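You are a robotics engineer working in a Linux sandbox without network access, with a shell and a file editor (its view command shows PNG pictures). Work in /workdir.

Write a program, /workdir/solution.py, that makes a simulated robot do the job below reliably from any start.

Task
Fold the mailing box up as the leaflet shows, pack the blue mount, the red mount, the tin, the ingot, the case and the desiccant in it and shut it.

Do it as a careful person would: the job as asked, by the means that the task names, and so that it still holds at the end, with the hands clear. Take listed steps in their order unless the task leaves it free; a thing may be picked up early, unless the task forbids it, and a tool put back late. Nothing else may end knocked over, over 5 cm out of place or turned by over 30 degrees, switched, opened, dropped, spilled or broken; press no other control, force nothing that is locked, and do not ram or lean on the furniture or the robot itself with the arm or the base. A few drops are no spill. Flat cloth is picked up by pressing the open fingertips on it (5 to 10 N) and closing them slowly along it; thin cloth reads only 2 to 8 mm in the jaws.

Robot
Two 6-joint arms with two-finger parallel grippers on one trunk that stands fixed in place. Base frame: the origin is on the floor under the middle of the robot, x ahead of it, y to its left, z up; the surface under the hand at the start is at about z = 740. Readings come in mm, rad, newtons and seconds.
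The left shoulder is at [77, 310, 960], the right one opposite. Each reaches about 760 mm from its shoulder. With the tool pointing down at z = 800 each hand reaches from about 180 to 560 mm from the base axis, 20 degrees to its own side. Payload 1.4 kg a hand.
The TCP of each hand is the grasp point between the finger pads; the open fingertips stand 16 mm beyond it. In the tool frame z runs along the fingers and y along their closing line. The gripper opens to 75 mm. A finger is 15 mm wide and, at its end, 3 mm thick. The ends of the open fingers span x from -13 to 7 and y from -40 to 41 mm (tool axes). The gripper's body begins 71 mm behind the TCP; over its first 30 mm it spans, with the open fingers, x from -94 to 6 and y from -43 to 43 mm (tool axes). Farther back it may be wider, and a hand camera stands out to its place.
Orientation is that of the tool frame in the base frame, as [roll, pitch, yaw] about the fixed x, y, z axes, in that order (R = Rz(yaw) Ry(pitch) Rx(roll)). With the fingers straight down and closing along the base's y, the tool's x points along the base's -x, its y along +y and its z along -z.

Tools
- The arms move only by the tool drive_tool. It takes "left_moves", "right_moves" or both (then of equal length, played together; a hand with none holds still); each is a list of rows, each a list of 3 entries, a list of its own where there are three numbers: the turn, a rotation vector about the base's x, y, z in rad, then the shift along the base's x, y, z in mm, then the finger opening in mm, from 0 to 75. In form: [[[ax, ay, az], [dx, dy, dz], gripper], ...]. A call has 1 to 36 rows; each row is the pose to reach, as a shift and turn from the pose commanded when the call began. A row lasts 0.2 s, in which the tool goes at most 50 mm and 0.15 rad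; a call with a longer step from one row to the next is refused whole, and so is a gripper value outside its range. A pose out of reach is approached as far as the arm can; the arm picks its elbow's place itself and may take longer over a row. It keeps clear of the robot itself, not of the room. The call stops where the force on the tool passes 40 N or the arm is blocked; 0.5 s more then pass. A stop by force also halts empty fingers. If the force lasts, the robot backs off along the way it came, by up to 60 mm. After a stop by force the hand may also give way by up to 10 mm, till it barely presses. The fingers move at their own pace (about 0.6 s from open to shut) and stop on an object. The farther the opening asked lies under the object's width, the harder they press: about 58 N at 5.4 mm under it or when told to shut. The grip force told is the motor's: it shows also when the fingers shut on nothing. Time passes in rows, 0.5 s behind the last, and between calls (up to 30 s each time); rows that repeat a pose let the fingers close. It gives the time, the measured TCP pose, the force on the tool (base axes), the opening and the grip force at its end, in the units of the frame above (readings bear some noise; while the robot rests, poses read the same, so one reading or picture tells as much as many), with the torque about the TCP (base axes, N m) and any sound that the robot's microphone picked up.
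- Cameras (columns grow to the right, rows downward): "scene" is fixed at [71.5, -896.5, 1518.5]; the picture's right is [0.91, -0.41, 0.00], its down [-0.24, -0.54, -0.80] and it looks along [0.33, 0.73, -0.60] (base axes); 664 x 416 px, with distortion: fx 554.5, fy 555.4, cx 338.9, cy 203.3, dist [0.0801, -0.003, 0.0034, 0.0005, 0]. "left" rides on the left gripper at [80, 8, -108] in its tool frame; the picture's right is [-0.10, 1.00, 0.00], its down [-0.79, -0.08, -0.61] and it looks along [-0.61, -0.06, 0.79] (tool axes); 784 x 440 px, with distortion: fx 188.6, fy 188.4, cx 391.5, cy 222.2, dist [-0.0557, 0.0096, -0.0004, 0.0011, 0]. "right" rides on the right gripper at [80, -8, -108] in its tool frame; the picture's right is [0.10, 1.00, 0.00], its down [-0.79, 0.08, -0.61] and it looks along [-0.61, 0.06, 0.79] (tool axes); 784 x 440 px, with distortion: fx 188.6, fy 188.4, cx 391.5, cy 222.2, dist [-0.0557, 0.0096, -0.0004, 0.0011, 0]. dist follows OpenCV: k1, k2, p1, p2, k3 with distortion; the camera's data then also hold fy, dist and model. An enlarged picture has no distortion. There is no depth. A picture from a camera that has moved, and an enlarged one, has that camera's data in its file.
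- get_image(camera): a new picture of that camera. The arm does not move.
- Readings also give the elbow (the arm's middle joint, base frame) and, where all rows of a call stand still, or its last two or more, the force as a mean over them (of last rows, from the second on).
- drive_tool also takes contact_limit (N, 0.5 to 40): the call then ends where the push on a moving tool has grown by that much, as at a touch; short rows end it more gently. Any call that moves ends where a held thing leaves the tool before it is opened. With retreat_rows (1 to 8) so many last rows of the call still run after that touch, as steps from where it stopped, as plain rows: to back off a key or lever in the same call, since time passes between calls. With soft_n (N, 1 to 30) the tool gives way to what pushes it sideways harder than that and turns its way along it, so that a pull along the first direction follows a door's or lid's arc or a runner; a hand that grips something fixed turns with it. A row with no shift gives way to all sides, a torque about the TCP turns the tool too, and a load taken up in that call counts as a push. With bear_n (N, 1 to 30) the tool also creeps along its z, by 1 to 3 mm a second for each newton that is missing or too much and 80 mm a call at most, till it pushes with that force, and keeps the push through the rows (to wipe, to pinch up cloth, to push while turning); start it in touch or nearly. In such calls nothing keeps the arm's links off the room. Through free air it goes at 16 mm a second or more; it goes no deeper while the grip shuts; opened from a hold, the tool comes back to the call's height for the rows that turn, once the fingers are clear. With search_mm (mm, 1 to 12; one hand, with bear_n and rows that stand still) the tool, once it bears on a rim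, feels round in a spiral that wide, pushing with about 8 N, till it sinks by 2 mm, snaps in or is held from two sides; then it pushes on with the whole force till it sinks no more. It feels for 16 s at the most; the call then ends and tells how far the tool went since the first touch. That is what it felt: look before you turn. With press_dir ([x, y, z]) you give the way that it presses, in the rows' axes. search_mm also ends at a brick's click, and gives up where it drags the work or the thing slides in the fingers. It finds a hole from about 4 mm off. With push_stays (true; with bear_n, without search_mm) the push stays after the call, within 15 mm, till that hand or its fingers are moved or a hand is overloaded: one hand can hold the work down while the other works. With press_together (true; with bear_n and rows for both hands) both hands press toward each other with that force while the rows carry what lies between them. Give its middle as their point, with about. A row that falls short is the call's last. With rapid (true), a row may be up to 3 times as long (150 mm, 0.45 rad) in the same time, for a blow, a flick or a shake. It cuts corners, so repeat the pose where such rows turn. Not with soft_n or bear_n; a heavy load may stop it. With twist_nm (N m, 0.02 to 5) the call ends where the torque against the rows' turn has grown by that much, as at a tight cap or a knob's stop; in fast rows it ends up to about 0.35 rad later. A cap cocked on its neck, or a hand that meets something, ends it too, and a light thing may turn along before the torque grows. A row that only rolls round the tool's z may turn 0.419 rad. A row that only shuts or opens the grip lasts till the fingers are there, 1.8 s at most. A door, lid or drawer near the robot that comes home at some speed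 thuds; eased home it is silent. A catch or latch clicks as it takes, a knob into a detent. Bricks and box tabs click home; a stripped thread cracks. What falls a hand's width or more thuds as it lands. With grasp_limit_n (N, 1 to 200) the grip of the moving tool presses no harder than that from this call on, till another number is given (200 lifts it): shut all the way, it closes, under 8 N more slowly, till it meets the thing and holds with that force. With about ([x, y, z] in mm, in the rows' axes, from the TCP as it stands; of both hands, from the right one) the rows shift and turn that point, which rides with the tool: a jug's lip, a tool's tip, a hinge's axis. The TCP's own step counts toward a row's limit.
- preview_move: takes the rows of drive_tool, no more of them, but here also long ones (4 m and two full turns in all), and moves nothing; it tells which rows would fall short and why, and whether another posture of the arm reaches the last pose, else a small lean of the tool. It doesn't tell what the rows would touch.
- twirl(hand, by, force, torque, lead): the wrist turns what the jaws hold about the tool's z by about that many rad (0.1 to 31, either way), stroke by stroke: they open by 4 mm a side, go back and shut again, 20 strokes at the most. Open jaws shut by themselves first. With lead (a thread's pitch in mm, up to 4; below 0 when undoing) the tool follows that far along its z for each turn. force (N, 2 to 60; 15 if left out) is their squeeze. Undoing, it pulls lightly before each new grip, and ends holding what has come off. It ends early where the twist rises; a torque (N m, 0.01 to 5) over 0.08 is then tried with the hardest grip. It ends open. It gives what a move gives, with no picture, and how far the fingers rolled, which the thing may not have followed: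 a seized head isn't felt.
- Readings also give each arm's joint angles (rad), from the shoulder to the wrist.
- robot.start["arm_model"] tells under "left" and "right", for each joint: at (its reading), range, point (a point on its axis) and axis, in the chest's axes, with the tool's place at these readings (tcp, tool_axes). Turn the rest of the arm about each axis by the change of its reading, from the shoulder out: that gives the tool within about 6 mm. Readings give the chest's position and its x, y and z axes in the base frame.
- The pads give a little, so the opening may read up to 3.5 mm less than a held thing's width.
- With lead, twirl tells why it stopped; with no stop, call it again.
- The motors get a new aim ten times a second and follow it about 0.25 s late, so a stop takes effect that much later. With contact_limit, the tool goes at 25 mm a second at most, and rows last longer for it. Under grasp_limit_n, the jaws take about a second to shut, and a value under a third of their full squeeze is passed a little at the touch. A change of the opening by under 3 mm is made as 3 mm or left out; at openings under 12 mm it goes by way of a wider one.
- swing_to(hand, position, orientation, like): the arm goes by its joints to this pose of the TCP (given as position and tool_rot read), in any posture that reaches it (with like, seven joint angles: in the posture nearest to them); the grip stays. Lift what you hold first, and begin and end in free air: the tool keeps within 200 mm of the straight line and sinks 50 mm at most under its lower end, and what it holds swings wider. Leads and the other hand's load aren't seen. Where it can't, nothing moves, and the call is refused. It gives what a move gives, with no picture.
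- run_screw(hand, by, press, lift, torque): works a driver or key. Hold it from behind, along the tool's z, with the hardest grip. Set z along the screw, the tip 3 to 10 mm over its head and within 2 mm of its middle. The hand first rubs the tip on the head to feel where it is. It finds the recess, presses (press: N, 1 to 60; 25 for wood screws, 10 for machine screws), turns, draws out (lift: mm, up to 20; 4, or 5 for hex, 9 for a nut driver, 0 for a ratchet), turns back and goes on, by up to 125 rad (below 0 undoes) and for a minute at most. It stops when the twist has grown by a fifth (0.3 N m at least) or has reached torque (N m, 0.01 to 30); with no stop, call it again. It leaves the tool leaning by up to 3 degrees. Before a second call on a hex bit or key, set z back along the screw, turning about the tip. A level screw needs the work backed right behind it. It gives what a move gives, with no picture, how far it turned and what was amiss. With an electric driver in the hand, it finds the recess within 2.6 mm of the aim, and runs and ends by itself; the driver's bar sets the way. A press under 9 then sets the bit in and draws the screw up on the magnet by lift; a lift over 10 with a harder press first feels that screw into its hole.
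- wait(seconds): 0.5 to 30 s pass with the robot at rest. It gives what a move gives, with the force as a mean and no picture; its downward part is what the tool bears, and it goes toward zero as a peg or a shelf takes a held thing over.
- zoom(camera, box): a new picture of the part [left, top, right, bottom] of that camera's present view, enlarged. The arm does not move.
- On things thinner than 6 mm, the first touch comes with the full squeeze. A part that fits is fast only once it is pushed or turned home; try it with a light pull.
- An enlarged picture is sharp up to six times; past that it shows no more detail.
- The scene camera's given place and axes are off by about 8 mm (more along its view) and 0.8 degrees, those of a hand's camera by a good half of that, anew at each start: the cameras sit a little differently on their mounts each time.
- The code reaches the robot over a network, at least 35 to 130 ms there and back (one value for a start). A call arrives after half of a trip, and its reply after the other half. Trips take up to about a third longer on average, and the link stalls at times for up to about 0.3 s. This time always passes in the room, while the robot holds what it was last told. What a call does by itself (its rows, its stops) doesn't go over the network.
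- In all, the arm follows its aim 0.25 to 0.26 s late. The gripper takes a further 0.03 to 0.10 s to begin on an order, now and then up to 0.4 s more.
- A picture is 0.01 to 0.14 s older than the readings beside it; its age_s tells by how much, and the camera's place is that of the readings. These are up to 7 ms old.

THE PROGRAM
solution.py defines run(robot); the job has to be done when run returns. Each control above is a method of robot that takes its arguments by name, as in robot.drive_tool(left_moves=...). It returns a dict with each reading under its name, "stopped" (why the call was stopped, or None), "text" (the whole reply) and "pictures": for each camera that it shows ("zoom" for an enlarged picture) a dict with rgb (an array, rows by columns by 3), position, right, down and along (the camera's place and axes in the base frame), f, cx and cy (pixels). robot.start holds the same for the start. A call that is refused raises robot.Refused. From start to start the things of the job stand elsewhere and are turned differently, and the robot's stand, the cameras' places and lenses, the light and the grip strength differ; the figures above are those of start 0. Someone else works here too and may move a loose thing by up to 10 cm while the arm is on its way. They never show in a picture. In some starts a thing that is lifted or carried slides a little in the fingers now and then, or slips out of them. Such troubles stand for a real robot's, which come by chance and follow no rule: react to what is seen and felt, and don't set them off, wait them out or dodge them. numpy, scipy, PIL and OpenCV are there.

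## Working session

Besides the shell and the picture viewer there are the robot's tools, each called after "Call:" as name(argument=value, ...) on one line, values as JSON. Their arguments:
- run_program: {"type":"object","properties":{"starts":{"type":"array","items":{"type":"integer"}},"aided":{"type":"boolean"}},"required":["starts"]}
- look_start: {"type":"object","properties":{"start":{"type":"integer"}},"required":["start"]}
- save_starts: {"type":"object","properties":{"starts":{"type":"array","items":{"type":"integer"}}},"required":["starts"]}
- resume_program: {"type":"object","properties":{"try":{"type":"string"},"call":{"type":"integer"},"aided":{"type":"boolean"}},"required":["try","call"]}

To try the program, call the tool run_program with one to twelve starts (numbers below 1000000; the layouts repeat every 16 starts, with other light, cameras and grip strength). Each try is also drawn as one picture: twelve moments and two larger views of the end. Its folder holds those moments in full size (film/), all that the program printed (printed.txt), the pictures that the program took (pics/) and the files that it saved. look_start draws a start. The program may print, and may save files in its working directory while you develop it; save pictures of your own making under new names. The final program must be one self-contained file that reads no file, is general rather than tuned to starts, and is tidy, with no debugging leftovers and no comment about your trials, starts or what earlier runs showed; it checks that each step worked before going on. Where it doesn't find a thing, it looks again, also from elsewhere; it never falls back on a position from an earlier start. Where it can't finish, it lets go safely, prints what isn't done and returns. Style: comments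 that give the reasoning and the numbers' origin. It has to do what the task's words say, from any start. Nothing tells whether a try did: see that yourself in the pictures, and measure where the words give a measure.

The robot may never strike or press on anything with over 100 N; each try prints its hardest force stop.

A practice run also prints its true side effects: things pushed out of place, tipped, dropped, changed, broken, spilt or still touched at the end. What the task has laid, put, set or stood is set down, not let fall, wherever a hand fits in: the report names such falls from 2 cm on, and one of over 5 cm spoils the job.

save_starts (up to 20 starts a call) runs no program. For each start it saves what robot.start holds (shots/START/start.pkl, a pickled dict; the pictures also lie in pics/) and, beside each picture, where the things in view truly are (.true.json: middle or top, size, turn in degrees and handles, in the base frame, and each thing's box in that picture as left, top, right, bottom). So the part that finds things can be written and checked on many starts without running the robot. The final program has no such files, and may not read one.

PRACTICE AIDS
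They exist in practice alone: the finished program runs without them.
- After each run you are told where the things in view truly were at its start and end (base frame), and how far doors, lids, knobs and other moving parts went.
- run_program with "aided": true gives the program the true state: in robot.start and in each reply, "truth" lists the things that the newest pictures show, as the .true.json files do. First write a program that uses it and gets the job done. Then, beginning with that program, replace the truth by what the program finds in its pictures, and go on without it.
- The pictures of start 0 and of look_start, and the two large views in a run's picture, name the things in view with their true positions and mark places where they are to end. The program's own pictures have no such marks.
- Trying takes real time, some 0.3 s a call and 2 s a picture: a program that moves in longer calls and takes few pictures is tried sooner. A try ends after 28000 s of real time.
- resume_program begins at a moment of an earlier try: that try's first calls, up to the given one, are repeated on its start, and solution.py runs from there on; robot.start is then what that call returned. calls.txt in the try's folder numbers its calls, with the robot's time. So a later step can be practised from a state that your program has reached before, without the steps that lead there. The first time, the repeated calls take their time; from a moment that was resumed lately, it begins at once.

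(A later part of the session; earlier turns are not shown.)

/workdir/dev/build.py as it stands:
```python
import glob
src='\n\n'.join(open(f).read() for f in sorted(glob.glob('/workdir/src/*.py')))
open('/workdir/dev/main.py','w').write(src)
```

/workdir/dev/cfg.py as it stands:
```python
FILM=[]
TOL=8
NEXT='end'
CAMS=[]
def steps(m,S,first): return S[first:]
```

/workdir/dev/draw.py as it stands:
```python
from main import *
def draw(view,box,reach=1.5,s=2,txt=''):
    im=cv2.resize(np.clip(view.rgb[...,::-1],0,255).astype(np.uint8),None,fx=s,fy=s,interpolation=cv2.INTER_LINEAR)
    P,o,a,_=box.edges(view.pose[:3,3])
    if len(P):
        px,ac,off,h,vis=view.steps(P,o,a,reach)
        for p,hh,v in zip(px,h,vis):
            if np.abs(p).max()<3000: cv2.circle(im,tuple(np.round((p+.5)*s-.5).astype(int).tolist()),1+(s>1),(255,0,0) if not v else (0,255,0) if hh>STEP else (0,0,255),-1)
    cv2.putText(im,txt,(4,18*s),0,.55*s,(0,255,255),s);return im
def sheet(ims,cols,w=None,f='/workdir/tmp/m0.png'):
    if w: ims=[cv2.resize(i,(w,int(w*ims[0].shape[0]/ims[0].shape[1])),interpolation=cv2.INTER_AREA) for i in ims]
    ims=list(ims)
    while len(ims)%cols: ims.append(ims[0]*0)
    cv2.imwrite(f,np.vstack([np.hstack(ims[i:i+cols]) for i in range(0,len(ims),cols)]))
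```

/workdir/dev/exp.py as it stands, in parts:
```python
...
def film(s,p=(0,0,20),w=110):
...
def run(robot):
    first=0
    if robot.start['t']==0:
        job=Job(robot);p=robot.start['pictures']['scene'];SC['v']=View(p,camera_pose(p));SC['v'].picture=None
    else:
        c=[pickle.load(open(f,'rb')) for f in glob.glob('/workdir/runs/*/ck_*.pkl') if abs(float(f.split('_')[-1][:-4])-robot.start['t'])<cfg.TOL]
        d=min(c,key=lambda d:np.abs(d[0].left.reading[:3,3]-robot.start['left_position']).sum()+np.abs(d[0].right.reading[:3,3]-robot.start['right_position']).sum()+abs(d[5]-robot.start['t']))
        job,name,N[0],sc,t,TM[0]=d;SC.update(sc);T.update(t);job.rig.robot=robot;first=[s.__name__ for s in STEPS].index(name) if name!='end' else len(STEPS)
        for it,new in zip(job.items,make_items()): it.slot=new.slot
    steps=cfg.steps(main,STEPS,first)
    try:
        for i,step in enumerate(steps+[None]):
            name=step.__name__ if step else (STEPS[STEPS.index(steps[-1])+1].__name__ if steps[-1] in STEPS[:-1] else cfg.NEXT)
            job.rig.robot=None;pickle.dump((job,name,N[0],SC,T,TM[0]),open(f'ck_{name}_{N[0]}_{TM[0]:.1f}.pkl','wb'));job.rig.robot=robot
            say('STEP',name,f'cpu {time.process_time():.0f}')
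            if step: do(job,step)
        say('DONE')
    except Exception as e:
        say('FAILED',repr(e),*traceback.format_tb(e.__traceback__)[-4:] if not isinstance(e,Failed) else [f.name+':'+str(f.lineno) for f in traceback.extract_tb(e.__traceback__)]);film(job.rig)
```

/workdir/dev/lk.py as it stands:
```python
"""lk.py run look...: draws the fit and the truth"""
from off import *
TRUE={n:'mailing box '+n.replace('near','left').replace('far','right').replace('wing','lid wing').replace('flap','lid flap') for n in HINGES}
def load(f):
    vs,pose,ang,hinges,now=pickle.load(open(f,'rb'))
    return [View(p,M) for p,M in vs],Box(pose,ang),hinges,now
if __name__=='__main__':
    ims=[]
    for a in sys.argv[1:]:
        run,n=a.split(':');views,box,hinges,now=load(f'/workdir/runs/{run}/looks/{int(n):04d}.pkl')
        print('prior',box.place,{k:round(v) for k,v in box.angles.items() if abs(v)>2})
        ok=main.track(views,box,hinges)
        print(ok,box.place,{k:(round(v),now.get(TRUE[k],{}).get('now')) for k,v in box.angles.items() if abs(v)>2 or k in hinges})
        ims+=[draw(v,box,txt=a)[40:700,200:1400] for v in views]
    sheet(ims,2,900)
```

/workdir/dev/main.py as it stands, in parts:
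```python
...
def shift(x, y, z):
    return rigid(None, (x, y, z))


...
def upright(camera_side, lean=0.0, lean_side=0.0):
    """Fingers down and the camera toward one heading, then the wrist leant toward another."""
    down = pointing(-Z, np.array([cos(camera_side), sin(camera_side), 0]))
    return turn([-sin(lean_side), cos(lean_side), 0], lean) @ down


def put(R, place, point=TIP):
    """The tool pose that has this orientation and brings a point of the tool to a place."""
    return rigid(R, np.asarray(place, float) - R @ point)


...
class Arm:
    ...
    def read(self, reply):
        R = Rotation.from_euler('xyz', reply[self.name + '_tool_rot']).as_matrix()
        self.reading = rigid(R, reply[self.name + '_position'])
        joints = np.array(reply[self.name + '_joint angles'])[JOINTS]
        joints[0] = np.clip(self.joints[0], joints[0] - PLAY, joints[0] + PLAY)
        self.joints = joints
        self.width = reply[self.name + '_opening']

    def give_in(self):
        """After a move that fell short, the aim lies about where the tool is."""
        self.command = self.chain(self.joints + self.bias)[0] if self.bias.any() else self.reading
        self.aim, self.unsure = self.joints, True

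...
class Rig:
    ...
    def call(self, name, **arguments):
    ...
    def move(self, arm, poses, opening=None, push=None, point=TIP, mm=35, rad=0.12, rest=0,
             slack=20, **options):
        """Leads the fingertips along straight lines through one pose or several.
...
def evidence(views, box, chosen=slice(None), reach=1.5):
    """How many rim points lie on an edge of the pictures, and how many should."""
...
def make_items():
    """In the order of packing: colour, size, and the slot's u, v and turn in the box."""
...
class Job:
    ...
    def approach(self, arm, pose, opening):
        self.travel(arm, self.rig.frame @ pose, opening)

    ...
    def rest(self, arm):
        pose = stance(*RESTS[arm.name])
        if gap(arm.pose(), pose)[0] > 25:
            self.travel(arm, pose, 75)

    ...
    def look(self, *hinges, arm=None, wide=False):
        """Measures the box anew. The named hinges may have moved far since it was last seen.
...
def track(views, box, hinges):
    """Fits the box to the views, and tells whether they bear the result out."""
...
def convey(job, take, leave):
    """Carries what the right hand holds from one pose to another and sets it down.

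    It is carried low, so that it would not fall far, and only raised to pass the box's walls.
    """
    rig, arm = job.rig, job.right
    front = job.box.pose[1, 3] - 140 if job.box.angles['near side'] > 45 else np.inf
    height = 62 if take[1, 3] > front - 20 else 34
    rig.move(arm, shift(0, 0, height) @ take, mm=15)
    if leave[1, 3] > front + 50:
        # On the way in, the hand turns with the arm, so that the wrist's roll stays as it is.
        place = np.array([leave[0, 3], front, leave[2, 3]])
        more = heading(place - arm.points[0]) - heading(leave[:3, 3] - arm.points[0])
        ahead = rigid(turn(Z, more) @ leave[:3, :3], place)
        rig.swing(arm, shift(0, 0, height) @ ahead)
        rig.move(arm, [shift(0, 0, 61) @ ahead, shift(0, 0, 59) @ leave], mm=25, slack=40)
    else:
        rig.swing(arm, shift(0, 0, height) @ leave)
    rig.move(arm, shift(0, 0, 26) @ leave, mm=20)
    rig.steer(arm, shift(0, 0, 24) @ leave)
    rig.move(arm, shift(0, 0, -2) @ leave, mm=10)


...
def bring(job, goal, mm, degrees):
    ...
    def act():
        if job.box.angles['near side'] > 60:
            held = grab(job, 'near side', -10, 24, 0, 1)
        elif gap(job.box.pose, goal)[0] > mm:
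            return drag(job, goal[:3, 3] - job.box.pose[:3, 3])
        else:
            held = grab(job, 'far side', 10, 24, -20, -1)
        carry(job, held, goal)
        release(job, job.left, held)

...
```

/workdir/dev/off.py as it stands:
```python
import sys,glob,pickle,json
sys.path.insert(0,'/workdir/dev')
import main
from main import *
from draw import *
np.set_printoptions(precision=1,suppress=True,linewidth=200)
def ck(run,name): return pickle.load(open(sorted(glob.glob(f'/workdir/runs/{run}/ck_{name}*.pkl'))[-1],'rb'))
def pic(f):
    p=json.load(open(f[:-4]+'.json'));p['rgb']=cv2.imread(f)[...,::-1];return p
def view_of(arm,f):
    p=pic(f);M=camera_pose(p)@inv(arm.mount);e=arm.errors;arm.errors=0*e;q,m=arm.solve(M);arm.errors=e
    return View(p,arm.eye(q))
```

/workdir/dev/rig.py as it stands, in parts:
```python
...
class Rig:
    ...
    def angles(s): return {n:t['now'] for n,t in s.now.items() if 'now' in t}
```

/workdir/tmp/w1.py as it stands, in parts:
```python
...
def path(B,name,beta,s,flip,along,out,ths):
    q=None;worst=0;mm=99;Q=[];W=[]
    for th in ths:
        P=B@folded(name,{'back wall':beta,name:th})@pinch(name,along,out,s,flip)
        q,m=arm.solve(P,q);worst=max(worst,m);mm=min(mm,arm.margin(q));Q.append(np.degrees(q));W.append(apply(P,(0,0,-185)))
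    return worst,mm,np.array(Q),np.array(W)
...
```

```bash
cd /workdir/dev; cat > /workdir/tmp/q1.py <<'E'
import sys;sys.path.insert(0,'/workdir/dev')
from lk import *
ims=[]
for run,n in (('093_start120',626),):
    views,box,hinges,now=load(f'/workdir/runs/{run}/looks/{n:04d}.pkl')
    main.track(views,box,hinges)
    for a in range(0,121,8):
        box.angles['flap']=a
        print(a,[np.round(evidence([v],box,reach=2)) for v in views], round(evidence(views,box,reach=2)[0]-.5*evidence(views,box,reach=2)[1]))
    for a in (53,120):
        box.angles['flap']=a
        ims+=[draw(v,box,txt=str(a))[40:800,100:1500] for v in views]
sheet(ims,4,480)
E
python3 /workdir/tmp/q1.py; grep -h "'flap'" /workdir/runs/093*/log.txt | grep -o "^.\{0,60\}\|'flap': ([0-9]*, [0-9.]*)" | paste - - | awk '{print $1,$4,$5,$(NF-2),$(NF-1),$NF}' | head -50
```

```text
0 [array([153., 158.]), array([189., 196.]), array([182., 238.]), array([146., 195.])] 276
8 [array([153., 158.]), array([189., 196.]), array([182., 238.]), array([147., 194.])] 279
16 [array([153., 158.]), array([189., 196.]), array([182., 238.]), array([148., 193.])] 280
24 [array([153., 158.]), array([189., 196.]), array([184., 238.]), array([147., 190.])] 282
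32 [array([153., 158.]), array([189., 196.]), array([186., 238.]), array([142., 155.])] 296
40 [array([153., 158.]), array([189., 196.]), array([191., 238.]), array([172., 185.])] 317
48 [array([153., 158.]), array([189., 196.]), array([223., 237.]), array([143., 153.])] 336
56 [array([153., 158.]), array([189., 196.]), array([210., 237.]), array([204., 216.])] 352
64 [array([153., 158.]), array([189., 196.]), array([186., 238.]), array([175., 217.])] 298
72 [array([153., 158.]), array([189., 196.]), array([182., 222.]), array([172., 217.])] 300
80 [array([153., 158.]), array([189., 196.]), array([181., 195.]), array([169., 216.])] 310
88 [array([153., 158.]), array([189., 196.]), array([180., 194.]), array([198., 244.])] 324
96 [array([153., 158.]), array([189., 196.]), array([174., 204.]), array([198., 234.])] 318
104 [array([153., 158.]), array([189., 196.]), array([214., 265.]), array([202., 214.])] 341
112 [array([153., 158.]), array([189., 196.]), array([250., 301.]), array([201., 213.])] 359
120 [array([153., 158.]), array([189., 196.]), array([249., 301.]), array([201., 213.])] 358
[563 look:931<repeat True 'flap': (119, 52.6)
[584 look:931<pack True 'flap': (120, 52.6)
[623 look:931<pack_item True 'flap': (120, 52.6)
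[646 look:931<pack_item True 'flap': (120, 52.6)
[669 look:931<pack_item True 'flap': (120, 52.6)
[692 look:931<pack_item True 'flap': (120, 52.6)
[731 look:931<pack_item True 'flap': (120, 52.6)
[754 look:931<pack_item True 'flap': (120, 52.6)
[767 look:931<shut True 'flap': (120, 52.6)
[626 look:931<repeat True 'flap': (120, 52.7)
[647 look:931<pack False 'flap': (120, 52.7)
[653 look:931<pack False 'flap': (120, 52.7)
[659 look:931<pack False 'flap': (120, 52.7)
[666 look:931<pack False 'flap': (120, 52.7)
[672 look:931<pack False 'flap': (120, 52.7)
[678 look:931<pack False 'flap': (120, 52.7)
[543 look:931<repeat True 'flap': (120, 52.8)
[564 look:931<pack True 'flap': (120, 52.8)
[603 look:931<pack_item True 'flap': (120, 52.8)
[626 look:931<pack_item True 'flap': (120, 52.8)
[671 look:931<pack_item True 'flap': (120, 52.8)
[694 look:931<pack_item True 'flap': (120, 52.8)
[717 look:931<pack_item True 'flap': (120, 52.8)
[740 look:931<pack_item True 'flap': (120, 52.8)
[753 look:931<shut True 'flap': (120, 52.8)
[600 look:931<repeat True 'flap': (53, 52.8)
[634 look:931<repeat True 'flap': (120, 52.3)
[655 look:931<pack True 'flap': (120, 52.3)
[678 look:931<pack_item True 'flap': (120, 52.3)
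[701 look:931<pack_item True 'flap': (120, 52.3)
[740 look:931<pack_item True 'flap': (119, 52.3)
[763 look:931<pack_item True 'flap': (119, 52.3)
[786 look:931<pack_item True 'flap': (119, 52.3)
[809 look:931<pack_item True 'flap': (119, 52.3)
[822 look:931<shut True 'flap': (119, 52.3)
[569 look:931<repeat True 'flap': (52, 53.1)
[600 look:931<repeat True 'flap': (52, 52.5)
[639 look:931<repeat True 'flap': (120, 52.5)
[660 look:931<pack True 'flap': (120, 52.5)
[683 look:931<pack_item True 'flap': (120, 52.5)
[768 look:931<pack_item True 'flap': (120, 52.5)
[777 look:931<pack True 'flap': (120, 52.5)
[704 look:931<repeat True 'flap': (109, 52.7)
[725 look:931<pack False 'flap': (109, 52.7)
[731 look:931<pack False 'flap': (109, 52.7)
[737 look:931<pack False 'flap': (109, 52.7)
[744 look:931<pack False 'flap': (109, 52.7)
[750 look:931<pack False 'flap': (109, 52.7)
[756 look:931<pack False 'flap': (109, 52.7)
```

View /workdir/tmp/m0.png

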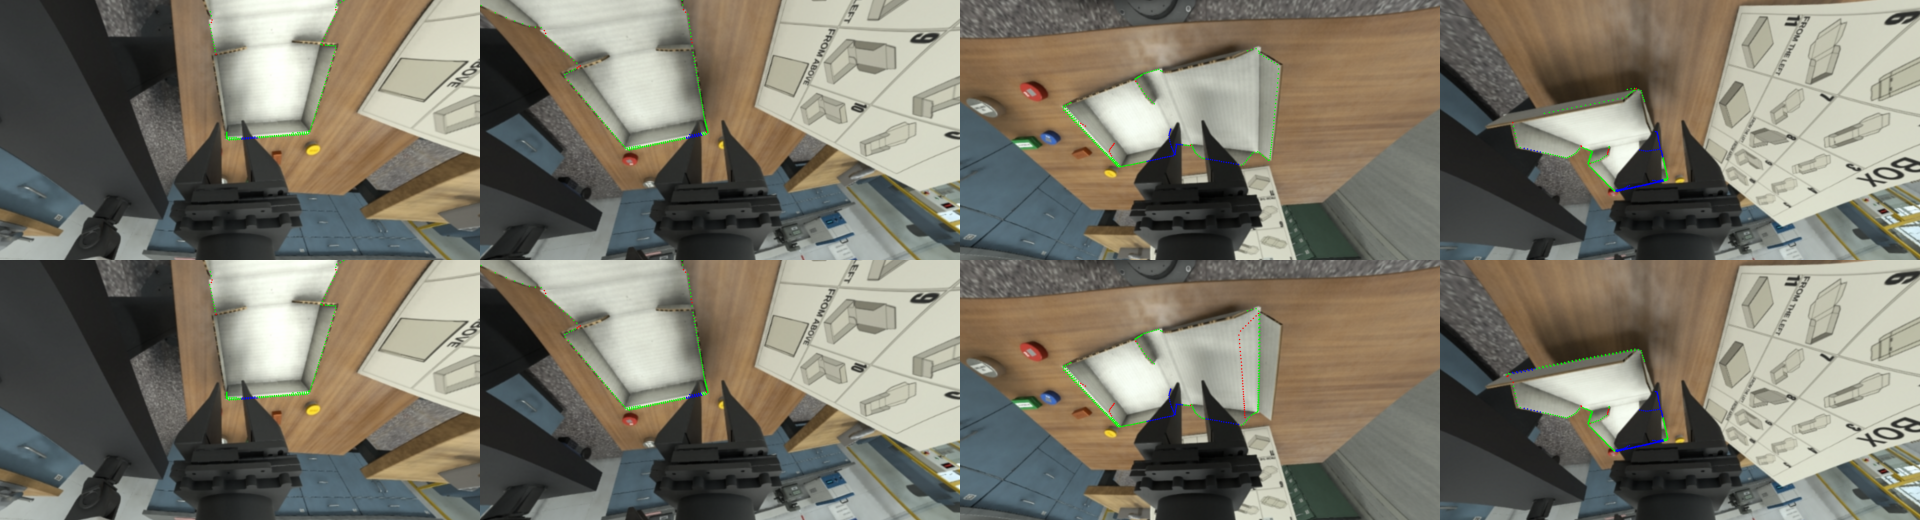

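```bash
cd /workdir; cat dev/mv.sh; for r in 131 135 139; do echo == $r; a=$(grep -n 'STEP fold_front_wall' runs/093_start$r/log.txt | cut -d: -f1); tail -n +$a runs/093_start$r/log.txt | grep 'roll_front\|follow\|seat_tabs\|press_wall\|LOOK\|RAISE' | head -$([ $r = 139 ] && echo 19 || echo 30) | sed 's/  */ /g; s/<roll_front_wall//; s/<act//; s/err.*ev//' | cut -c1-175; done
```

```text
#!/bin/bash
awk -v a=$2 -v b=$3 '{n=substr($1,2)+0} n>=a&&n<=b' /workdir/runs/$1/log.txt | grep '\]     ' | sed 's/  */ /g; s/<stand_up//; s/<act//; s/stops so far.*//' | cut -c1-${4:-150}
== 131
[323 539s] roll_front_wall:1628 r tip [ 1.5 -209.6 83.1] lag [ 1.4 -3.2 3.7] o 4.0 F [-1.8, -1.7, 2.2] m 60 
[324 540s] roll_front_wall:1628 r tip [ 2.6 -207.7 31. ] lag [ 2.4 -1.3 4.3] o 4.0 F [0.7, 0.6, 1.3] m 62 
[325 545s] follow:1622 r tip [ 1.2 -102.7 86.1] lag [0.8 7.3 2.3] o 45.4 F [-1.8, -3.7, -1.7] m 38 
[326 546s] follow:1622 r tip [ 0.1 -91.9 84.2] lag [-0.2 6.3 1.2] o 45.4 F [-3.7, -6.5, 3.0] m 33 
[327 548s] follow:1622 r tip [ -0.1 -86.7 81.6] lag [-0.4 3.7 2.4] o 45.4 F [-2.4, -5.2, 3.1] m 32 
[328 549s] follow:1622 r tip [ 0.4 -78.3 74. ] lag [0.2 3.1 2.2] o 45.4 F [-1.7, -2.4, 4.7] m 32 
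[329 551s] follow:1622 r tip [ 0.4 -72.3 63.4] lag [0.1 2.3 1.6] o 45.7 F [0.8, -0.7, 5.8] m 31 
[330 552s] follow:1622 r tip [ 2. -71.2 50.8] lag [1.7 0. 0.4] o 45.7 F [0.2, 0.4, 5.2] m 32 
[331 554s] follow:1622 r tip [ 0.8 -72.8 37. ] lag [ 0.8 -0.8 -6. ] o 45.7 F [-2.5, -1.6, 4.0] m 24 
[332 556s] follow:1622 r tip [ -0.7 -77.6 21.1] lag [ -0.7 -4.6 -14.9] o 42.8 F [0.4, 1.3, 6.7] m 26 
[333 557s] follow:1622 r tip [ -2.7 -79.4 1.3] lag [ -2.7 -3.9 -26.7] o 37.1 F [0.5, 0.7, 4.3] m 29 
[334 560s] roll_front_wall:1639 r tip [ -2.9 -81.5 1.6] lag [-2.9 1.5 -4.4] o 8.6 F [-1.7, -0.6, 4.2] m 31 
[335 561s] roll_front_wall:1640 r tip [ -3.5 -82.5 12.6] lag [-3.5 0.5 -7.4] o 25.6 F [-1.1, -1.4, -2.2] m 31 
[336 563s] seat_tabs:1646 r tip [ -2.4 -81.6 16.2] lag [-2.4 1.4 -3.8] o 8.6 F [-0.8, -0.2, 0.5] m 31 
[337 568s] seat_tabs:1647 r tip [ -1.8 -82.5 14.3] lag [-1.8 0.5 7.3] o 8.6 F [-0.7, 0.1, 12.9] m 31 
[338 569s] seat_tabs:1648 r tip [ -1.9 -81. 17. ] lag [-0.1 1.5 2.6] o 8.6 F [8.8, 8.1, -0.9] m 31 
[339 571s] seat_tabs:1649 r tip [ -1.8 -81.5 16.5] lag [-0. 1.1 2.2] o 24.8 F [0.6, 0.8, 0.4] m 31 
[340 572s] seat_tabs:1650 r tip [ -3.1 -82.4 75.5] lag [-3.1 0.6 -4.5] o 24.8 F [0.9, 2.2, -2.7] m 23 
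[344 580s] press_wall_top:1656 r tip [ 1. -84.9 74.9] lag [ 1. -2.9 -3.8] o 49.7 F [-0.9, -0.9, -1.0] m 27 
[345 581s] press_wall_top:1656 r tip [ 2.7 -82.5 64.4] lag [ 2.7 -0.5 2.4] o 49.7 F [2.8, 2.1, 1.7] m 31 
[346 584s] press_wall_top:1657 r tip [ -4.7 -83.6 48.6] lag [-4.7 -1.6 -3.4] o 49.7 F [2.3, 0.5, 19.6] m 32 
[347 586s] press_wall_top:1658 r tip [ 0.1 -83.4 81.8] lag [ 0.1 -1.4 -5.2] o 49.7 F [2.4, 1.8, -2.1] m 26 
[348 587s] press_wall_top:1656 r tip [-50.8 -83.9 74.7] lag [-0.7 -1.9 -3.9] o 49.7 F [5.3, 6.2, -0.6] m 34 
[349 588s] press_wall_top:1656 r tip [-49.2 -81.6 65.2] lag [0.8 0.4 3.3] o 49.7 F [0.4, -0.5, 0.8] m 37 
[350 591s] press_wall_top:1657 r tip [-54.2 -83.3 49.8] lag [-4.2 -1.3 -2.2] o 49.7 F [0.9, -0.4, 19.6] m 39 
[351 592s] press_wall_top:1658 r tip [-52.3 -82.1 81.9] lag [-2.3 -0.1 -5.1] o 49.7 F [6.1, 8.4, -1.2] m 33 
[352 594s] press_wall_top:1656 r tip [ 49.1 -81.3 80.5] lag [-0.9 0.7 1.9] o 49.7 F [-12.1, -10.9, -2.5] m 6 
[353 595s] press_wall_top:1656 r tip [ 50.3 -80.6 66. ] lag [0.3 1.4 4. ] o 49.7 F [1.1, 1.8, 2.5] m 8 
[354 598s] press_wall_top:1657 r tip [ 44.4 -79.9 49.9] lag [-5.6 2.1 -2.1] o 49.7 F [2.0, 0.4, 21.2] m 10 
[355 600s] press_wall_top:1658 r tip [ 49.1 -82.7 83.5] lag [-0.9 -0.7 -3.5] o 49.7 F [-4.3, -4.0, -2.0] m 5 
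== 135
[345 592s] roll_front_wall:1628 r tip [ 3.2 -208.7 81. ] lag [ 3. -1.8 2.4] o 3.0 F [-3.0, -2.1, 2.1] m 64 
[346 593s] roll_front_wall:1628 r tip [ 2.3 -208.9 26.4] lag [ 2.1 -2. 1.5] o 3.0 F [-9.0, -2.8, 2.2] m 61 
[347 597s] follow:1622 r tip [ 0.5 -103.9 84.9] lag [0. 6.2 1. ] o 46.0 F [-2.3, -3.7, -0.6] m 43 
[348 599s] follow:1622 r tip [ 0.2 -93.5 83.4] lag [-0.1 4.8 0.5] o 45.6 F [-2.5, -5.9, 1.4] m 37 
[349 600s] follow:1622 r tip [ 0.4 -89.5 82.2] lag [0.2 0.8 3. ] o 45.6 F [-2.8, -4.2, 3.1] m 36 
[350 602s] follow:1622 r tip [ 0.8 -81.4 75.5] lag [0.5 0. 3.6] o 46.0 F [-1.8, -3.6, 4.8] m 36 
[351 603s] follow:1622 r tip [ 0.8 -76. 63.9] lag [ 0.5 -1.4 2.2] o 46.0 F [0.2, -2.4, 5.2] m 37 
[352 605s] follow:1622 r tip [ 0. -72.4 50.6] lag [-0.2 -1.2 0.3] o 46.0 F [-1.0, -1.9, 5.8] m 36 
[353 606s] follow:1622 r tip [ 0. -72.8 37.6] lag [ 0. -0.8 -5.4] o 42.9 F [-1.1, -2.0, 5.1] m 30 
[354 608s] follow:1622 r tip [ -1. -76.7 24.5] lag [ -1. -3.7 -11.5] o 43.3 F [1.5, 0.0, 6.5] m 31 
[355 609s] follow:1622 r tip [ -4.9 -78.5 4. ] lag [ -4.9 -3. -24. ] o 37.2 F [0.6, 1.2, 3.2] m 33 
[356 612s] roll_front_wall:1639 r tip [ -5.2 -80.8 1.9] lag [-5.2 2.2 -4.1] o 8.4 F [1.9, 3.3, 4.2] m 36 
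[357 614s] roll_front_wall:1640 r tip [ -2.1 -82.2 14. ] lag [-2.1 0.8 -6. ] o 25.5 F [-1.1, -2.0, -0.9] m 35 
[358 616s] seat_tabs:1646 r tip [ -1.5 -80.8 14.2] lag [-1.5 2.2 -5.8] o 8.7 F [-0.5, 0.1, 0.4] m 35 
[359 620s] seat_tabs:1647 r tip [ -1.8 -81.6 12.3] lag [-1.8 1.4 5.3] o 8.7 F [1.1, 1.8, 12.8] m 36 
[360 622s] seat_tabs:1648 r tip [ -1.3 -80. 14.6] lag [0.5 1.6 2.3] o 8.7 F [2.0, 2.5, -0.4] m 36 
[361 623s] seat_tabs:1649 r tip [ -2. -80.8 12. ] lag [-0.2 0.8 -0.2] o 25.1 F [0.4, -0.4, 0.0] m 36 
[362 624s] seat_tabs:1650 r tip [ -2.5 -82.3 75.6] lag [-2.5 0.7 -4.4] o 25.1 F [-1.8, -2.0, -3.8] m 27 
[366 632s] press_wall_top:1656 r tip [ 2.1 -84.1 75.6] lag [ 2.1 -2.1 -3. ] o 49.8 F [-3.4, -3.0, -0.1] m 32 
[367 633s] press_wall_top:1656 r tip [ 2.4 -82.1 66.2] lag [ 2.4 -0.1 4.2] o 49.8 F [7.5, 7.9, 0.6] m 35 
[368 636s] press_wall_top:1657 r tip [ -5.4 -83.3 48.6] lag [-5.4 -1.3 -3.4] o 49.8 F [2.3, 0.6, 20.5] m 36 
[369 638s] press_wall_top:1658 r tip [ 0.5 -83.8 82.1] lag [ 0.5 -1.8 -4.9] o 49.8 F [8.3, 8.7, -1.8] m 30 
[370 639s] press_wall_top:1656 r tip [-49. -82.9 76.1] lag [ 1. -0.9 -2.5] o 49.8 F [5.3, 6.0, -0.6] m 38 
[371 640s] press_wall_top:1656 r tip [-47.9 -81.4 65.8] lag [2.1 0.6 3.8] o 49.8 F [2.5, 3.8, 1.3] m 41 
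[372 643s] press_wall_top:1657 r tip [-55.7 -84. 48.8] lag [-5.7 -2. -3.2] o 49.8 F [2.3, 1.8, 19.3] m 42 
[373 644s] press_wall_top:1658 r tip [-50. -83.2 82.7] lag [-0. -1.2 -4.3] o 49.8 F [0.0, -0.5, -1.6] m 37 
[374 646s] press_wall_top:1656 r tip [ 50.9 -80.5 81.2] lag [0.9 1.5 2.6] o 49.8 F [-11.5, -12.3, -1.9] m 13 
[375 647s] press_wall_top:1656 r tip [ 50.8 -80.5 66.1] lag [0.8 1.5 4.2] o 49.8 F [6.2, 6.3, 0.9] m 15 
[376 651s] press_wall_top:1657 r tip [ 42.7 -80.9 48.6] lag [-7.3 1.1 -3.4] o 49.8 F [1.4, 1.0, 20.2] m 17 
[377 652s] press_wall_top:1658 r tip [ 48.6 -82.1 82.2] lag [-1.4 -0.1 -4.8] o 49.8 F [12.2, 13.4, 0.3] m 12 
== 139
[347 587s] roll_front_wall:1628 r tip [ 0.9 -207.9 80.9] lag [ 0.7 -1.3 2. ] o 4.2 F [0.9, -0.3, 1.5] m 60 
[348 588s] roll_front_wall:1628 r tip [ 1.5 -207.6 28.2] lag [ 1.4 -0.9 2.4] o 4.2 F [-1.8, -0.3, 2.5] m 63 
[349 593s] follow:1622 r tip [ 0.2 -103.4 84.8] lag [-0.2 6.8 1. ] o 46.2 F [-1.9, -3.7, -1.4] m 37 
[350 594s] follow:1622 r tip [ 0. -92.4 84. ] lag [-0.3 5.8 1. ] o 46.1 F [-2.0, -5.4, 1.3] m 32 
[351 596s] follow:1622 r tip [ 0.2 -88.9 82.3] lag [-0.1 1.4 3.1] o 46.1 F [-1.5, -5.2, 4.2] m 30 
[352 597s] follow:1622 r tip [ 0.5 -79.9 75.7] lag [0.3 1.6 3.9] o 46.2 F [-2.0, -4.5, 5.9] m 30 
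[353 599s] follow:1622 r tip [ 0.1 -72.3 61.5] lag [-0.1 2.4 -0.3] o 46.4 F [-1.1, -2.5, 4.7] m 30 
[354 600s] follow:1622 r tip [ 2. -71.2 51.4] lag [1.7 0. 1. ] o 46.6 F [-0.2, -1.0, 5.0] m 30 
[355 602s] follow:1622 r tip [ 2.7 -72.3 38.1] lag [ 2.7 -0.3 -4.9] o 43.5 F [-7.3, -6.1, 5.3] m 23 
[356 604s] follow:1622 r tip [ 0.7 -75.9 26.2] lag [ 0.7 -2.9 -9.8] o 43.5 F [1.2, 0.8, 6.5] m 24 
[357 605s] follow:1622 r tip [ -2.9 -77.7 2.1] lag [ -2.9 -2.2 -25.9] o 36.8 F [0.2, 1.4, 3.7] m 27 
[358 608s] roll_front_wall:1639 r tip [ -3.4 -80.9 2.3] lag [-3.4 2.1 -3.7] o 8.6 F [-1.8, -1.3, 3.6] m 30 
[359 609s] roll_front_wall:1640 r tip [ -2.3 -83.1 14.8] lag [-2.3 -0.1 -5.2] o 25.6 F [0.1, -1.1, -1.7] m 29 
[360 611s] seat_tabs:1646 r tip [ -0.6 -80. 17.2] lag [-0.6 3. -2.8] o 9.0 F [-1.7, -0.3, -0.7] m 29 
[361 616s] seat_tabs:1647 r tip [ -1. -81.7 14.5] lag [-1. 1.3 7.5] o 9.0 F [-5.1, -5.9, 11.9] m 29 
[362 617s] seat_tabs:1648 r tip [ -0.7 -80.4 16.2] lag [0.3 1.3 1.7] o 9.0 F [-4.9, -4.7, -0.4] m 29 
[363 619s] seat_tabs:1649 r tip [ 0.3 -80.5 16.4] lag [1.3 1.3 1.8] o 25.0 F [0.6, 0.5, 0.0] m 29 
[364 620s] seat_tabs:1650 r tip [ -3.4 -82.9 75.5] lag [-3.4 0.1 -4.5] o 25.0 F [-2.1, -2.3, -4.1] m 22 
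[368 628s] press_wall_top:1656 r tip [ 1.4 -85.1 75.7] lag [ 1.4 -3.1 -3. ] o 49.9 F [3.9, 2.9, -0.4] m 26 
```

```bash
cd /workdir; for r in runs/09[03]_start*; do a=$(grep -n 'STEP fold_front_wall' $r/log.txt | head -1| cut -d: -f1); b=$(grep -n 'STEP fold_back_ears' $r/log.txt | head -1| cut -d: -f1); [ -z "$a" ] && continue; echo "== $r"; sed -n "${a},${b:-99999}p" $r/log.txt | grep 'click\|LOOK\|seat_tabs:.*o [5-9]\.\|RAISE' | sed 's/  */ /g; s/<act//; s/moved.*ev//; s/lag.* o / o /; s/F \[.*m [0-9]*//; s/look:[0-9]*<repeat//; s/\[\([0-9]*\) [0-9]*s\]/\1/; s/ r tip//' | head -9 | cut -c1-170 | tr '\n' '|'; echo; done
```

```text
== runs/090_start113
355 seat_tabs:1611 [ -1.8 -81.4 17. ]  o 8.8  |356 seat_tabs:1612 [ -2. -82.1 14. ]  o 8.8  |357 RAISE right hand out of reach, approached as far as the arm can: row 1 (row 1: the arm can't take that pose from this posture; short by 0.0 mm and 0.105 rad) grip:338|381 LOOK  True [403.1 136.2 0.1]  [657.9 720. ] {'front wall': (90, 89.5)} 0.9s|386 seat_tabs:1611 [ 0.4 -84.4 20.8]  o 9.0  heard: click, click|387 seat_tabs:1612 [ -0.2 -85. 17.6]  o 9.0  |388 RAISE right hand out of reach, approached as far as the arm can: row 1 (row 1: the arm can't take that pose from this posture; short by 0.0 mm and 0.105 rad) grip:338|408 LOOK  True [402.6 134.5 0. ]  [719.5 778. ] {'front wall': (89, 89.5)} 0.9s|
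== runs/090_start116
408 seat_tabs:1611 [ -2.5 -81. 17.1]  o 9.2  |409 seat_tabs:1612 [ -1.6 -82.1 12.3]  o 9.2  heard: click, click|427 LOOK  True [407.9 137.6 1.4]  [725.9 782. ] {'front wall': (90, 89.5)} 1.0s|
== runs/090_start118
408 seat_tabs:1611 [ -0.4 -81.4 16.5]  o 9.0  |409 seat_tabs:1612 [ -1.5 -83. 15.5]  o 9.0  |410 RAISE row 1 (right hand): the force on the tool passed its limit at 40 N (the readings are from after the stop); the commanded pose is now the measured one grip:338 s|433 LOOK  True [400.9 140.2 0.6]  [753.4 819. ] {'front wall': (90, 89.5)} 1.1s|438 seat_tabs:1611 [ -0.1 -83.9 20.9]  o 9.0  stops so far: 1, the hardest at 40 N|439 seat_tabs:1612 [ -0.8 -84.7 20.7]  o 9.0  heard: click, click stops so far: 1, the hardest at 40 N|454 LOOK  True [400.6 135.8 0.5]  [811.5 864. ] {'front wall': (89, 89.5)} 1.0s|
== runs/090_start120
425 seat_tabs:1611 [ 0.1 -81.8 18.1]  o 9.0  stops so far: 1, the hardest at 40 N|426 seat_tabs:1612 [ -0.5 -82.8 16. ]  o 9.0  stops so far: 1, the hardest at 40 N|434 press_wall_top:1621 [ -2. -85.5 48.9]  o 49.8  heard: click, click stops so far: 1, the hardest at 40 N|448 LOOK  True [400.1 137. 0.5]  [754.4 809. ] {'front wall': (90, 89.5)} 1.1s|
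== runs/090_start121
351 seat_tabs:1611 [ -1.7 -80.8 17.4]  o 8.9  |352 seat_tabs:1612 [ -0.9 -82. 14.4]  o 9.3  |353 RAISE row 2 (right hand): the force on the tool passed its limit at 40 N (the readings are from after the stop); the commanded pose is now the measured one grip:338 s|376 LOOK  True [402.3 141.5 1. ]  [720.2 781. ] {'front wall': (89, 89.5)} 1.0s|381 seat_tabs:1611 [ 1.4 -83.7 19.3]  o 8.9  heard: click, click stops so far: 1, the hardest at 40 N|382 seat_tabs:1612 [ 0.4 -84. 17.6]  o 8.9  stops so far: 1, the hardest at 40 N|397 LOOK  True [401.5 134.9 0.6]  [722.8 776. ] {'front wall': (90, 89.5)} 1.0s|
== runs/090_start126
423 seat_tabs:1611 [ -1.6 -81.5 15.3]  o 9.0  |424 seat_tabs:1612 [ -0.6 -83.1 13.5]  o 9.0  |432 press_wall_top:1621 [ -2.5 -85.3 48.8]  o 49.6  heard: click, click|446 LOOK  True [404.4 141.2 0.7]  [767.7 830. ] {'front wall': (89, 89.5)} 1.0s|
== runs/093_start113
354 seat_tabs:1646 [ 0.1 -82.9 15.5]  o 9.0  |355 seat_tabs:1647 [ -0.3 -83.3 12.7]  o 9.0  |356 seat_tabs:1648 [ 0.1 -82. 15.4]  o 9.0  |364 press_wall_top:1657 [ -7.1 -84.5 46.6]  o 49.6  heard: click, click|378 LOOK  True [398.3 120.7 0.6]  [723.9 781. ] {'front wall': (89, 89.5)} 1.0s|
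== runs/093_start120
418 seat_tabs:1646 [ -0.6 -81.3 16.4]  o 9.0  stops so far: 1, the hardest at 40 N|419 seat_tabs:1647 [ -0.7 -82.5 14.1]  o 9.0  stops so far: 1, the hardest at 40 N|420 seat_tabs:1648 [ -0.5 -81.3 16. ]  o 9.0  stops so far: 1, the hardest at 40 N|428 press_wall_top:1657 [ -3.4 -84.1 49.8]  o 49.8  heard: click, click stops so far: 1, the hardest at 40 N|442 LOOK  True [393.8 123.3 0.3]  [771.3 828. ] {'front wall': (90, 89.5)} 1.0s|
== runs/093_start121
335 seat_tabs:1646 [ -0.6 -80.2 18.6]  o 8.9  |336 seat_tabs:1647 [ -0.8 -81.2 16.7]  o 8.9  |337 seat_tabs:1648 [ -0.3 -80.5 18.1]  o 8.9  |345 press_wall_top:1657 [ -1.9 -84.1 49.3]  o 49.8  heard: click, click|359 LOOK  True [394.2 120.4 0.6]  [782.1 834. ] {'front wall': (90, 89.5)} 1.0s|
== runs/093_start131
336 seat_tabs:1646 [ -2.4 -81.6 16.2]  o 8.6  |337 seat_tabs:1647 [ -1.8 -82.5 14.3]  o 8.6  |338 seat_tabs:1648 [ -1.9 -81. 17. ]  o 8.6  |368 LOOK  True [399.5 125. 0.8]  [744.3 818. ] {'front wall': (90, 89.7), 'wall top': (81, 70.2), 'inner wall': (99, 107.4)} 1.1s|373 seat_tabs:1646 [ 1. -82.6 21. ]  o 8.6  |374 seat_tabs:1647 [ 1. -84. 18.6]  o 8.6  |375 seat_tabs:1648 [ 1.3 -82.9 20.5]  o 8.6  |402 LOOK  True [397. 110.2 1. ]  [762.8 849. ] {'front wall': (54, 51.7), 'wall top': (81, 50.2), 'inner wall': (99, 64.5), 'near front ear': (90, 85.3), 'far front ear':|431 RAISE the right hand is not where it was sent move:334 press_wall_top:1657 act:1685 repeat:1329|
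== runs/093_start135
358 seat_tabs:1646 [ -1.5 -80.8 14.2]  o 8.7  |359 seat_tabs:1647 [ -1.8 -81.6 12.3]  o 8.7  |360 seat_tabs:1648 [ -1.3 -80. 14.6]  o 8.7  |390 LOOK  True [398.1 123.2 0.5]  [738.1 798. ] {'front wall': (91, 89.7), 'wall top': (81, 70.1), 'inner wall': (99, 107.6)} 1.0s|395 seat_tabs:1646 [ 2.5 -83.7 19.6]  o 8.7  |396 seat_tabs:1647 [ 0.7 -83.8 16.7]  o 8.7  |397 seat_tabs:1648 [ 1.2 -83.2 18.8]  o 8.7  |402 press_wall_top:1657 [ -4.3 -83.7 48. ]  o 49.4  heard: click, click|416 LOOK  True [397.3 119.8 0.6]  [747.2 798. ] {'front wall': (91, 89.5)} 1.0s|
== runs/093_start138
415 seat_tabs:1646 [ -1.7 -82.6 16.9]  o 9.0  |416 seat_tabs:1647 [ -1.1 -84. 4.7]  o 9.4  heard: click, click|417 seat_tabs:1648 [ -0.5 -83.4 7.2]  o 9.2  |435 LOOK  True [396.2 122.2 0.9]  [738.2 814. ] {'front wall': (89, 89.5), 'near back ear': (-6, -0.9)} 1.0s|
== runs/093_start139
360 seat_tabs:1646 [ -0.6 -80. 17.2]  o 9.0  |361 seat_tabs:1647 [ -1. -81.7 14.5]  o 9.0  |362 seat_tabs:1648 [ -0.7 -80.4 16.2]  o 9.0  |370 press_wall_top:1657 [ -4. -85. 48.7]  o 49.8  heard: click, click|384 LOOK  True [395. 121.9 0.1]  [761.6 815. ] {'front wall': (90, 89.5)} 1.0s|
== runs/093_start140
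392 seat_tabs:1646 [ -2.4 -80.6 16.1]  o 8.6  |393 seat_tabs:1647 [ -2.4 -81.8 14.8]  o 8.6  |394 seat_tabs:1648 [ -2.1 -80.9 16.3]  o 8.6  |402 press_wall_top:1657 [ -3.3 -85.7 48.8]  o 49.4  heard: click, click|416 LOOK  True [399.9 122.8 1.2]  [745.6 805. ] {'front wall': (89, 89.5)} 1.0s|
== runs/093_start141
431 seat_tabs:1646 [ -1.3 -81.5 16.8]  o 8.7  |432 seat_tabs:1647 [ -1.4 -82.6 14.1]  o 8.7  |433 seat_tabs:1648 [ -1.7 -81.7 16.4]  o 8.7  |441 press_wall_top:1657 [ -4.1 -84.6 48.6]  o 49.8  heard: click, click|455 LOOK  True [397.1 122.2 0.5]  [768.9 831. ] {'front wall': (90, 89.5)} 1.0s|
== runs/093_start143
496 seat_tabs:1646 [ -1.1 -80. 17.2]  o 8.6  stops so far: 1, the hardest at 40 N|497 seat_tabs:1647 [ -1.3 -81.3 14. ]  o 8.6  stops so far: 1, the hardest at 40 N|498 seat_tabs:1648 [ -1.1 -80. 16.5]  o 8.6  stops so far: 1, the hardest at 40 N|506 press_wall_top:1657 [ -5.4 -85.1 47.4]  o 49.4  heard: click, click stops so far: 1, the hardest at 40 N|520 LOOK  True [394.4 121.4 0.3]  [713.6 805. ] {'front wall': (89, 89.5), 'near back ear': (-7, -0.8)} 1.1s|
```

```bash
cd /workdir; grep -n 'ck_\|TOL' dev/exp.py | cut -c1-80; ls runs/093_start131 | head -30; sed -n '338,342p;366,377p' runs/093_start131/calls.txt | cut -c1-160; dev/mv.sh 093_start131 369 392 170
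```

```text
82:        c=[pickle.load(open(f,'rb')) for f in glob.glob('/workdir/runs/*/ck_*
90:            job.rig.robot=None;pickle.dump((job,name,N[0],SC,T,TM[0]),open(f'
95:        say('FAILED',repr(e),*traceback.format_tb(e.__traceback__)[-4:] if no
calls.txt
ck_clear_way_78_106.5.pkl
ck_crease_front_wall_295_490.7.pkl
ck_fold_far_side_98_138.7.pkl
ck_fold_front_ears_255_404.5.pkl
ck_fold_front_wall_319_528.1.pkl
ck_fold_near_side_194_297.1.pkl
ck_gauge_0_0.0.pkl
film
film.png
full.txt
log.txt
looks
pics
printed.txt
solution.py
338 569.1 s drive_tool
339 570.8 s drive_tool
340 571.8 s drive_tool
341 573.2 s drive_tool
342 574.2 s drive_tool
366 621.8 s drive_tool
367 622.9 s wait
368 622.9 s get_image
369 627.4 s drive_tool
370 631.0 s drive_tool
371 631.7 s drive_tool
372 632.9 s drive_tool
373 635.4 s drive_tool
374 639.6 s drive_tool
375 641.4 s drive_tool
376 643.1 s drive_tool
377 644.1 s drive_tool
[369 627s] rest:901 l tip [-63.4 324.4 207.7] lag [ 1.3 -1.6 -2.3] o 74.5 F [3.9, 1.6, 0.5] m 10 
[370 631s] act:1680<repeat r tip [ 0.8 -84.2 79.4] lag [ 0.8 -1.2 0.7] o 29.9 F [-10.1, -10.9, -0.4] m 23 
[371 632s] act:1680<repeat r tip [ 0.3 -83.4 66.1] lag [ 0.3 -0.4 1.1] o 29.9 F [9.5, 9.5, 0.3] m 25 
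[372 633s] act:1681<repeat r tip [ 0.2 -82.3 23.8] lag [0.2 0.7 3.8] o 29.9 F [-5.2, -6.4, 1.6] m 30 
[373 635s] seat_tabs:1646 r tip [ 1. -82.6 21. ] lag [1. 0.4 1. ] o 8.6 F [-0.4, 0.1, 0.4] m 30 
[374 640s] seat_tabs:1647 r tip [ 1. -84. 18.6] lag [ 1. -1. 11.6] o 8.6 F [-1.2, -1.1, 14.3] m 30 
[375 641s] seat_tabs:1648 r tip [ 1.3 -82.9 20.5] lag [0.3 1.1 1.9] o 8.6 F [-1.4, -2.1, 2.0] m 30 
[376 643s] seat_tabs:1649 r tip [ 1.4 -82.8 21. ] lag [0.4 1.2 2.4] o 24.8 F [-0.4, -1.0, 0.6] m 30 
[377 644s] seat_tabs:1650 r tip [ -1.6 -83. 72.9] lag [-1.6 0. -7.1] o 24.8 F [-4.1, -3.9, -3.3] m 23 
[378 648s] press_wall_top:1656 r tip [ 0.7 -84.1 76.1] lag [ 0.7 -2.1 -2.6] o 50.0 F [8.0, 7.9, -0.8] m 27 
[379 648s] press_wall_top:1656 r tip [ 1.9 -83.1 65.1] lag [ 1.9 -1.1 3.2] o 50.0 F [-1.4, -0.8, 2.4] m 30 
[380 652s] press_wall_top:1657 r tip [ -1.7 -81.5 50.1] lag [-1.7 0.5 -1.9] o 49.7 F [-1.2, -1.2, 17.8] m 32 
[381 653s] press_wall_top:1658 r tip [ -0.5 -81.9 82. ] lag [-0.5 0.1 -5. ] o 50.0 F [-1.2, -1.9, -3.2] m 26 
[382 654s] press_wall_top:1656 r tip [-49.8 -83. 75.1] lag [ 0.3 -1. -3.6] o 50.0 F [4.0, 4.9, 0.0] m 34 
[383 655s] press_wall_top:1656 r tip [-48.2 -81.5 64.5] lag [1.8 0.5 2.5] o 50.0 F [-3.8, -6.5, 0.7] m 37 
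[384 658s] press_wall_top:1657 r tip [-52.1 -81.2 49.7] lag [-2.1 0.8 -2.3] o 49.7 F [3.0, 2.0, 18.4] m 39 
[385 660s] press_wall_top:1658 r tip [-51.1 -81.9 84.8] lag [-1.1 0.1 -2.2] o 50.0 F [6.9, 8.3, -0.5] m 33 
[386 662s] press_wall_top:1656 r tip [ 49.3 -80.5 80.3] lag [-0.7 1.5 1.6] o 50.0 F [-14.8, -12.8, -1.6] m 3 
[387 662s] press_wall_top:1656 r tip [ 49.6 -80.8 63.6] lag [-0.4 1.2 1.6] o 50.0 F [1.6, 1.9, -0.7] m 7 
[388 666s] press_wall_top:1657 r tip [ 46.3 -79.5 49.3] lag [-3.7 2.5 -2.7] o 49.7 F [0.7, 0.6, 19.7] m 10 
[389 668s] press_wall_top:1658 r tip [ 49.8 -79.8 87.7] lag [-0.2 2.3 0.7] o 50.0 F [-11.4, -10.9, -2.2] m -1 
[390 670s] rest:901<look r tip [ -73.1 -420.7 209. ] lag [ 2.5 3.3 -1. ] o 74.9 F [8.7, -0.2, 2.5] m 13 
[391 676s] look:927<repeat l tip [-69.5 22.1 124.7] lag [ 0.5 2.1 -0.3] o 74.5 F [-3.7, 4.4, -0.5] m 29 
```

```bash
cd /workdir; python3 - <<'E'
import sys;sys.path.insert(0,'dev')
from ed import *
s=open('dev/exp.py').read()
s=s.replace("""        c=[pickle.load(open(f,'rb')) for f in glob.glob('/workdir/runs/*/ck_*.pkl') if abs(float(f.split('_')[-1][:-4])-robot.start['t'])<cfg.TOL]
""","""        c=[pickle.load(open(f,'rb')) for f in (glob.glob('/workdir/runs/'+cfg.CK+'*') if getattr(cfg,'CK',None) else [f for f in glob.glob('/workdir/runs/*/ck_*.pkl') if abs(float(f.split('_')[-1][:-4])-robot.start['t'])<cfg.TOL])]
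""")
s=s.replace("""        for it,new in zip(job.items,make_items()): it.slot=new.slot
""","""        for it,new in zip(job.items,make_items()): it.slot=new.slot
        if getattr(cfg,'CK',None) and abs(TM[0]-robot.start['t'])>8:
            r=job.rig.call('wait',seconds=.5)
            for a in (job.left,job.right): a.bias=np.zeros(6);a.opening=a.width;a.give_in()
""")
s=s.replace("SC={}\n","SC={}\nmain.film=lambda s: film(s)\n")
open('dev/exp.py','w').write(s)
E
cat dev/ed.py
cat > dev/cfg.py <<'E'
FILM=[]
TOL=8
NEXT='end'
CAMS=[]
CK='093_start131/ck_fold_front_wall'
from main import *
import main as m
def probe(job):
    rig,arm=job.rig,job.right
    job.box.angles.update({'front wall': 90, 'wall top': 81, 'inner wall': 99, 'near side': 89,'far side': 89, 'near front ear': 90, 'far front ear': 90})
    job.look('front wall')
    job.rest(job.left)
    m.film(rig)
    top=put(upright(270, 8, -130), (0, -82, 52))
    job.approach(arm, shift(0, 0, 10) @ top, 50)
    for f in (5,10,15,20,25,30):
        rig.move(arm,top,push=-f*Z,mm=8,rest=2);m.film(rig)
        if 'click' in rig.heard: break
    if 'click' not in rig.heard:
      for f in ((0,-4,-22),(0,4,-22),(4,0,-22),(-4,0,-22)):
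        rig.move(arm,top,push=np.array(f),mm=8,rest=2);m.film(rig)
    rig.move(arm, [top, shift(0, 0, 35) @ top], push=[-2 * Z, None]);m.film(rig)
def steps(m,S,first): return [probe]
E
python3 dev/build.py
```

```text
def sub(p,*pairs):
    p='/workdir/src/'+p if '/' not in p else p
    s=open(p).read()
    for a,b in zip(pairs[::2],pairs[1::2]):
        assert s.count(a)==1,(p,a,s.count(a))
        s=s.replace(a,b)
    open(p,'w').write(s)
def cut(p,a,b,new):
    """replaces from the start of a up to the start of b (None: the end)"""
    p='/workdir/src/'+p if '/' not in p else p
    s=open(p).read();assert s.count(a)==1,(a,s.count(a));i=s.index(a);j=len(s) if b is None else s.index(b,i+1)
    open(p,'w').write(s[:i]+new+s[j:])
```

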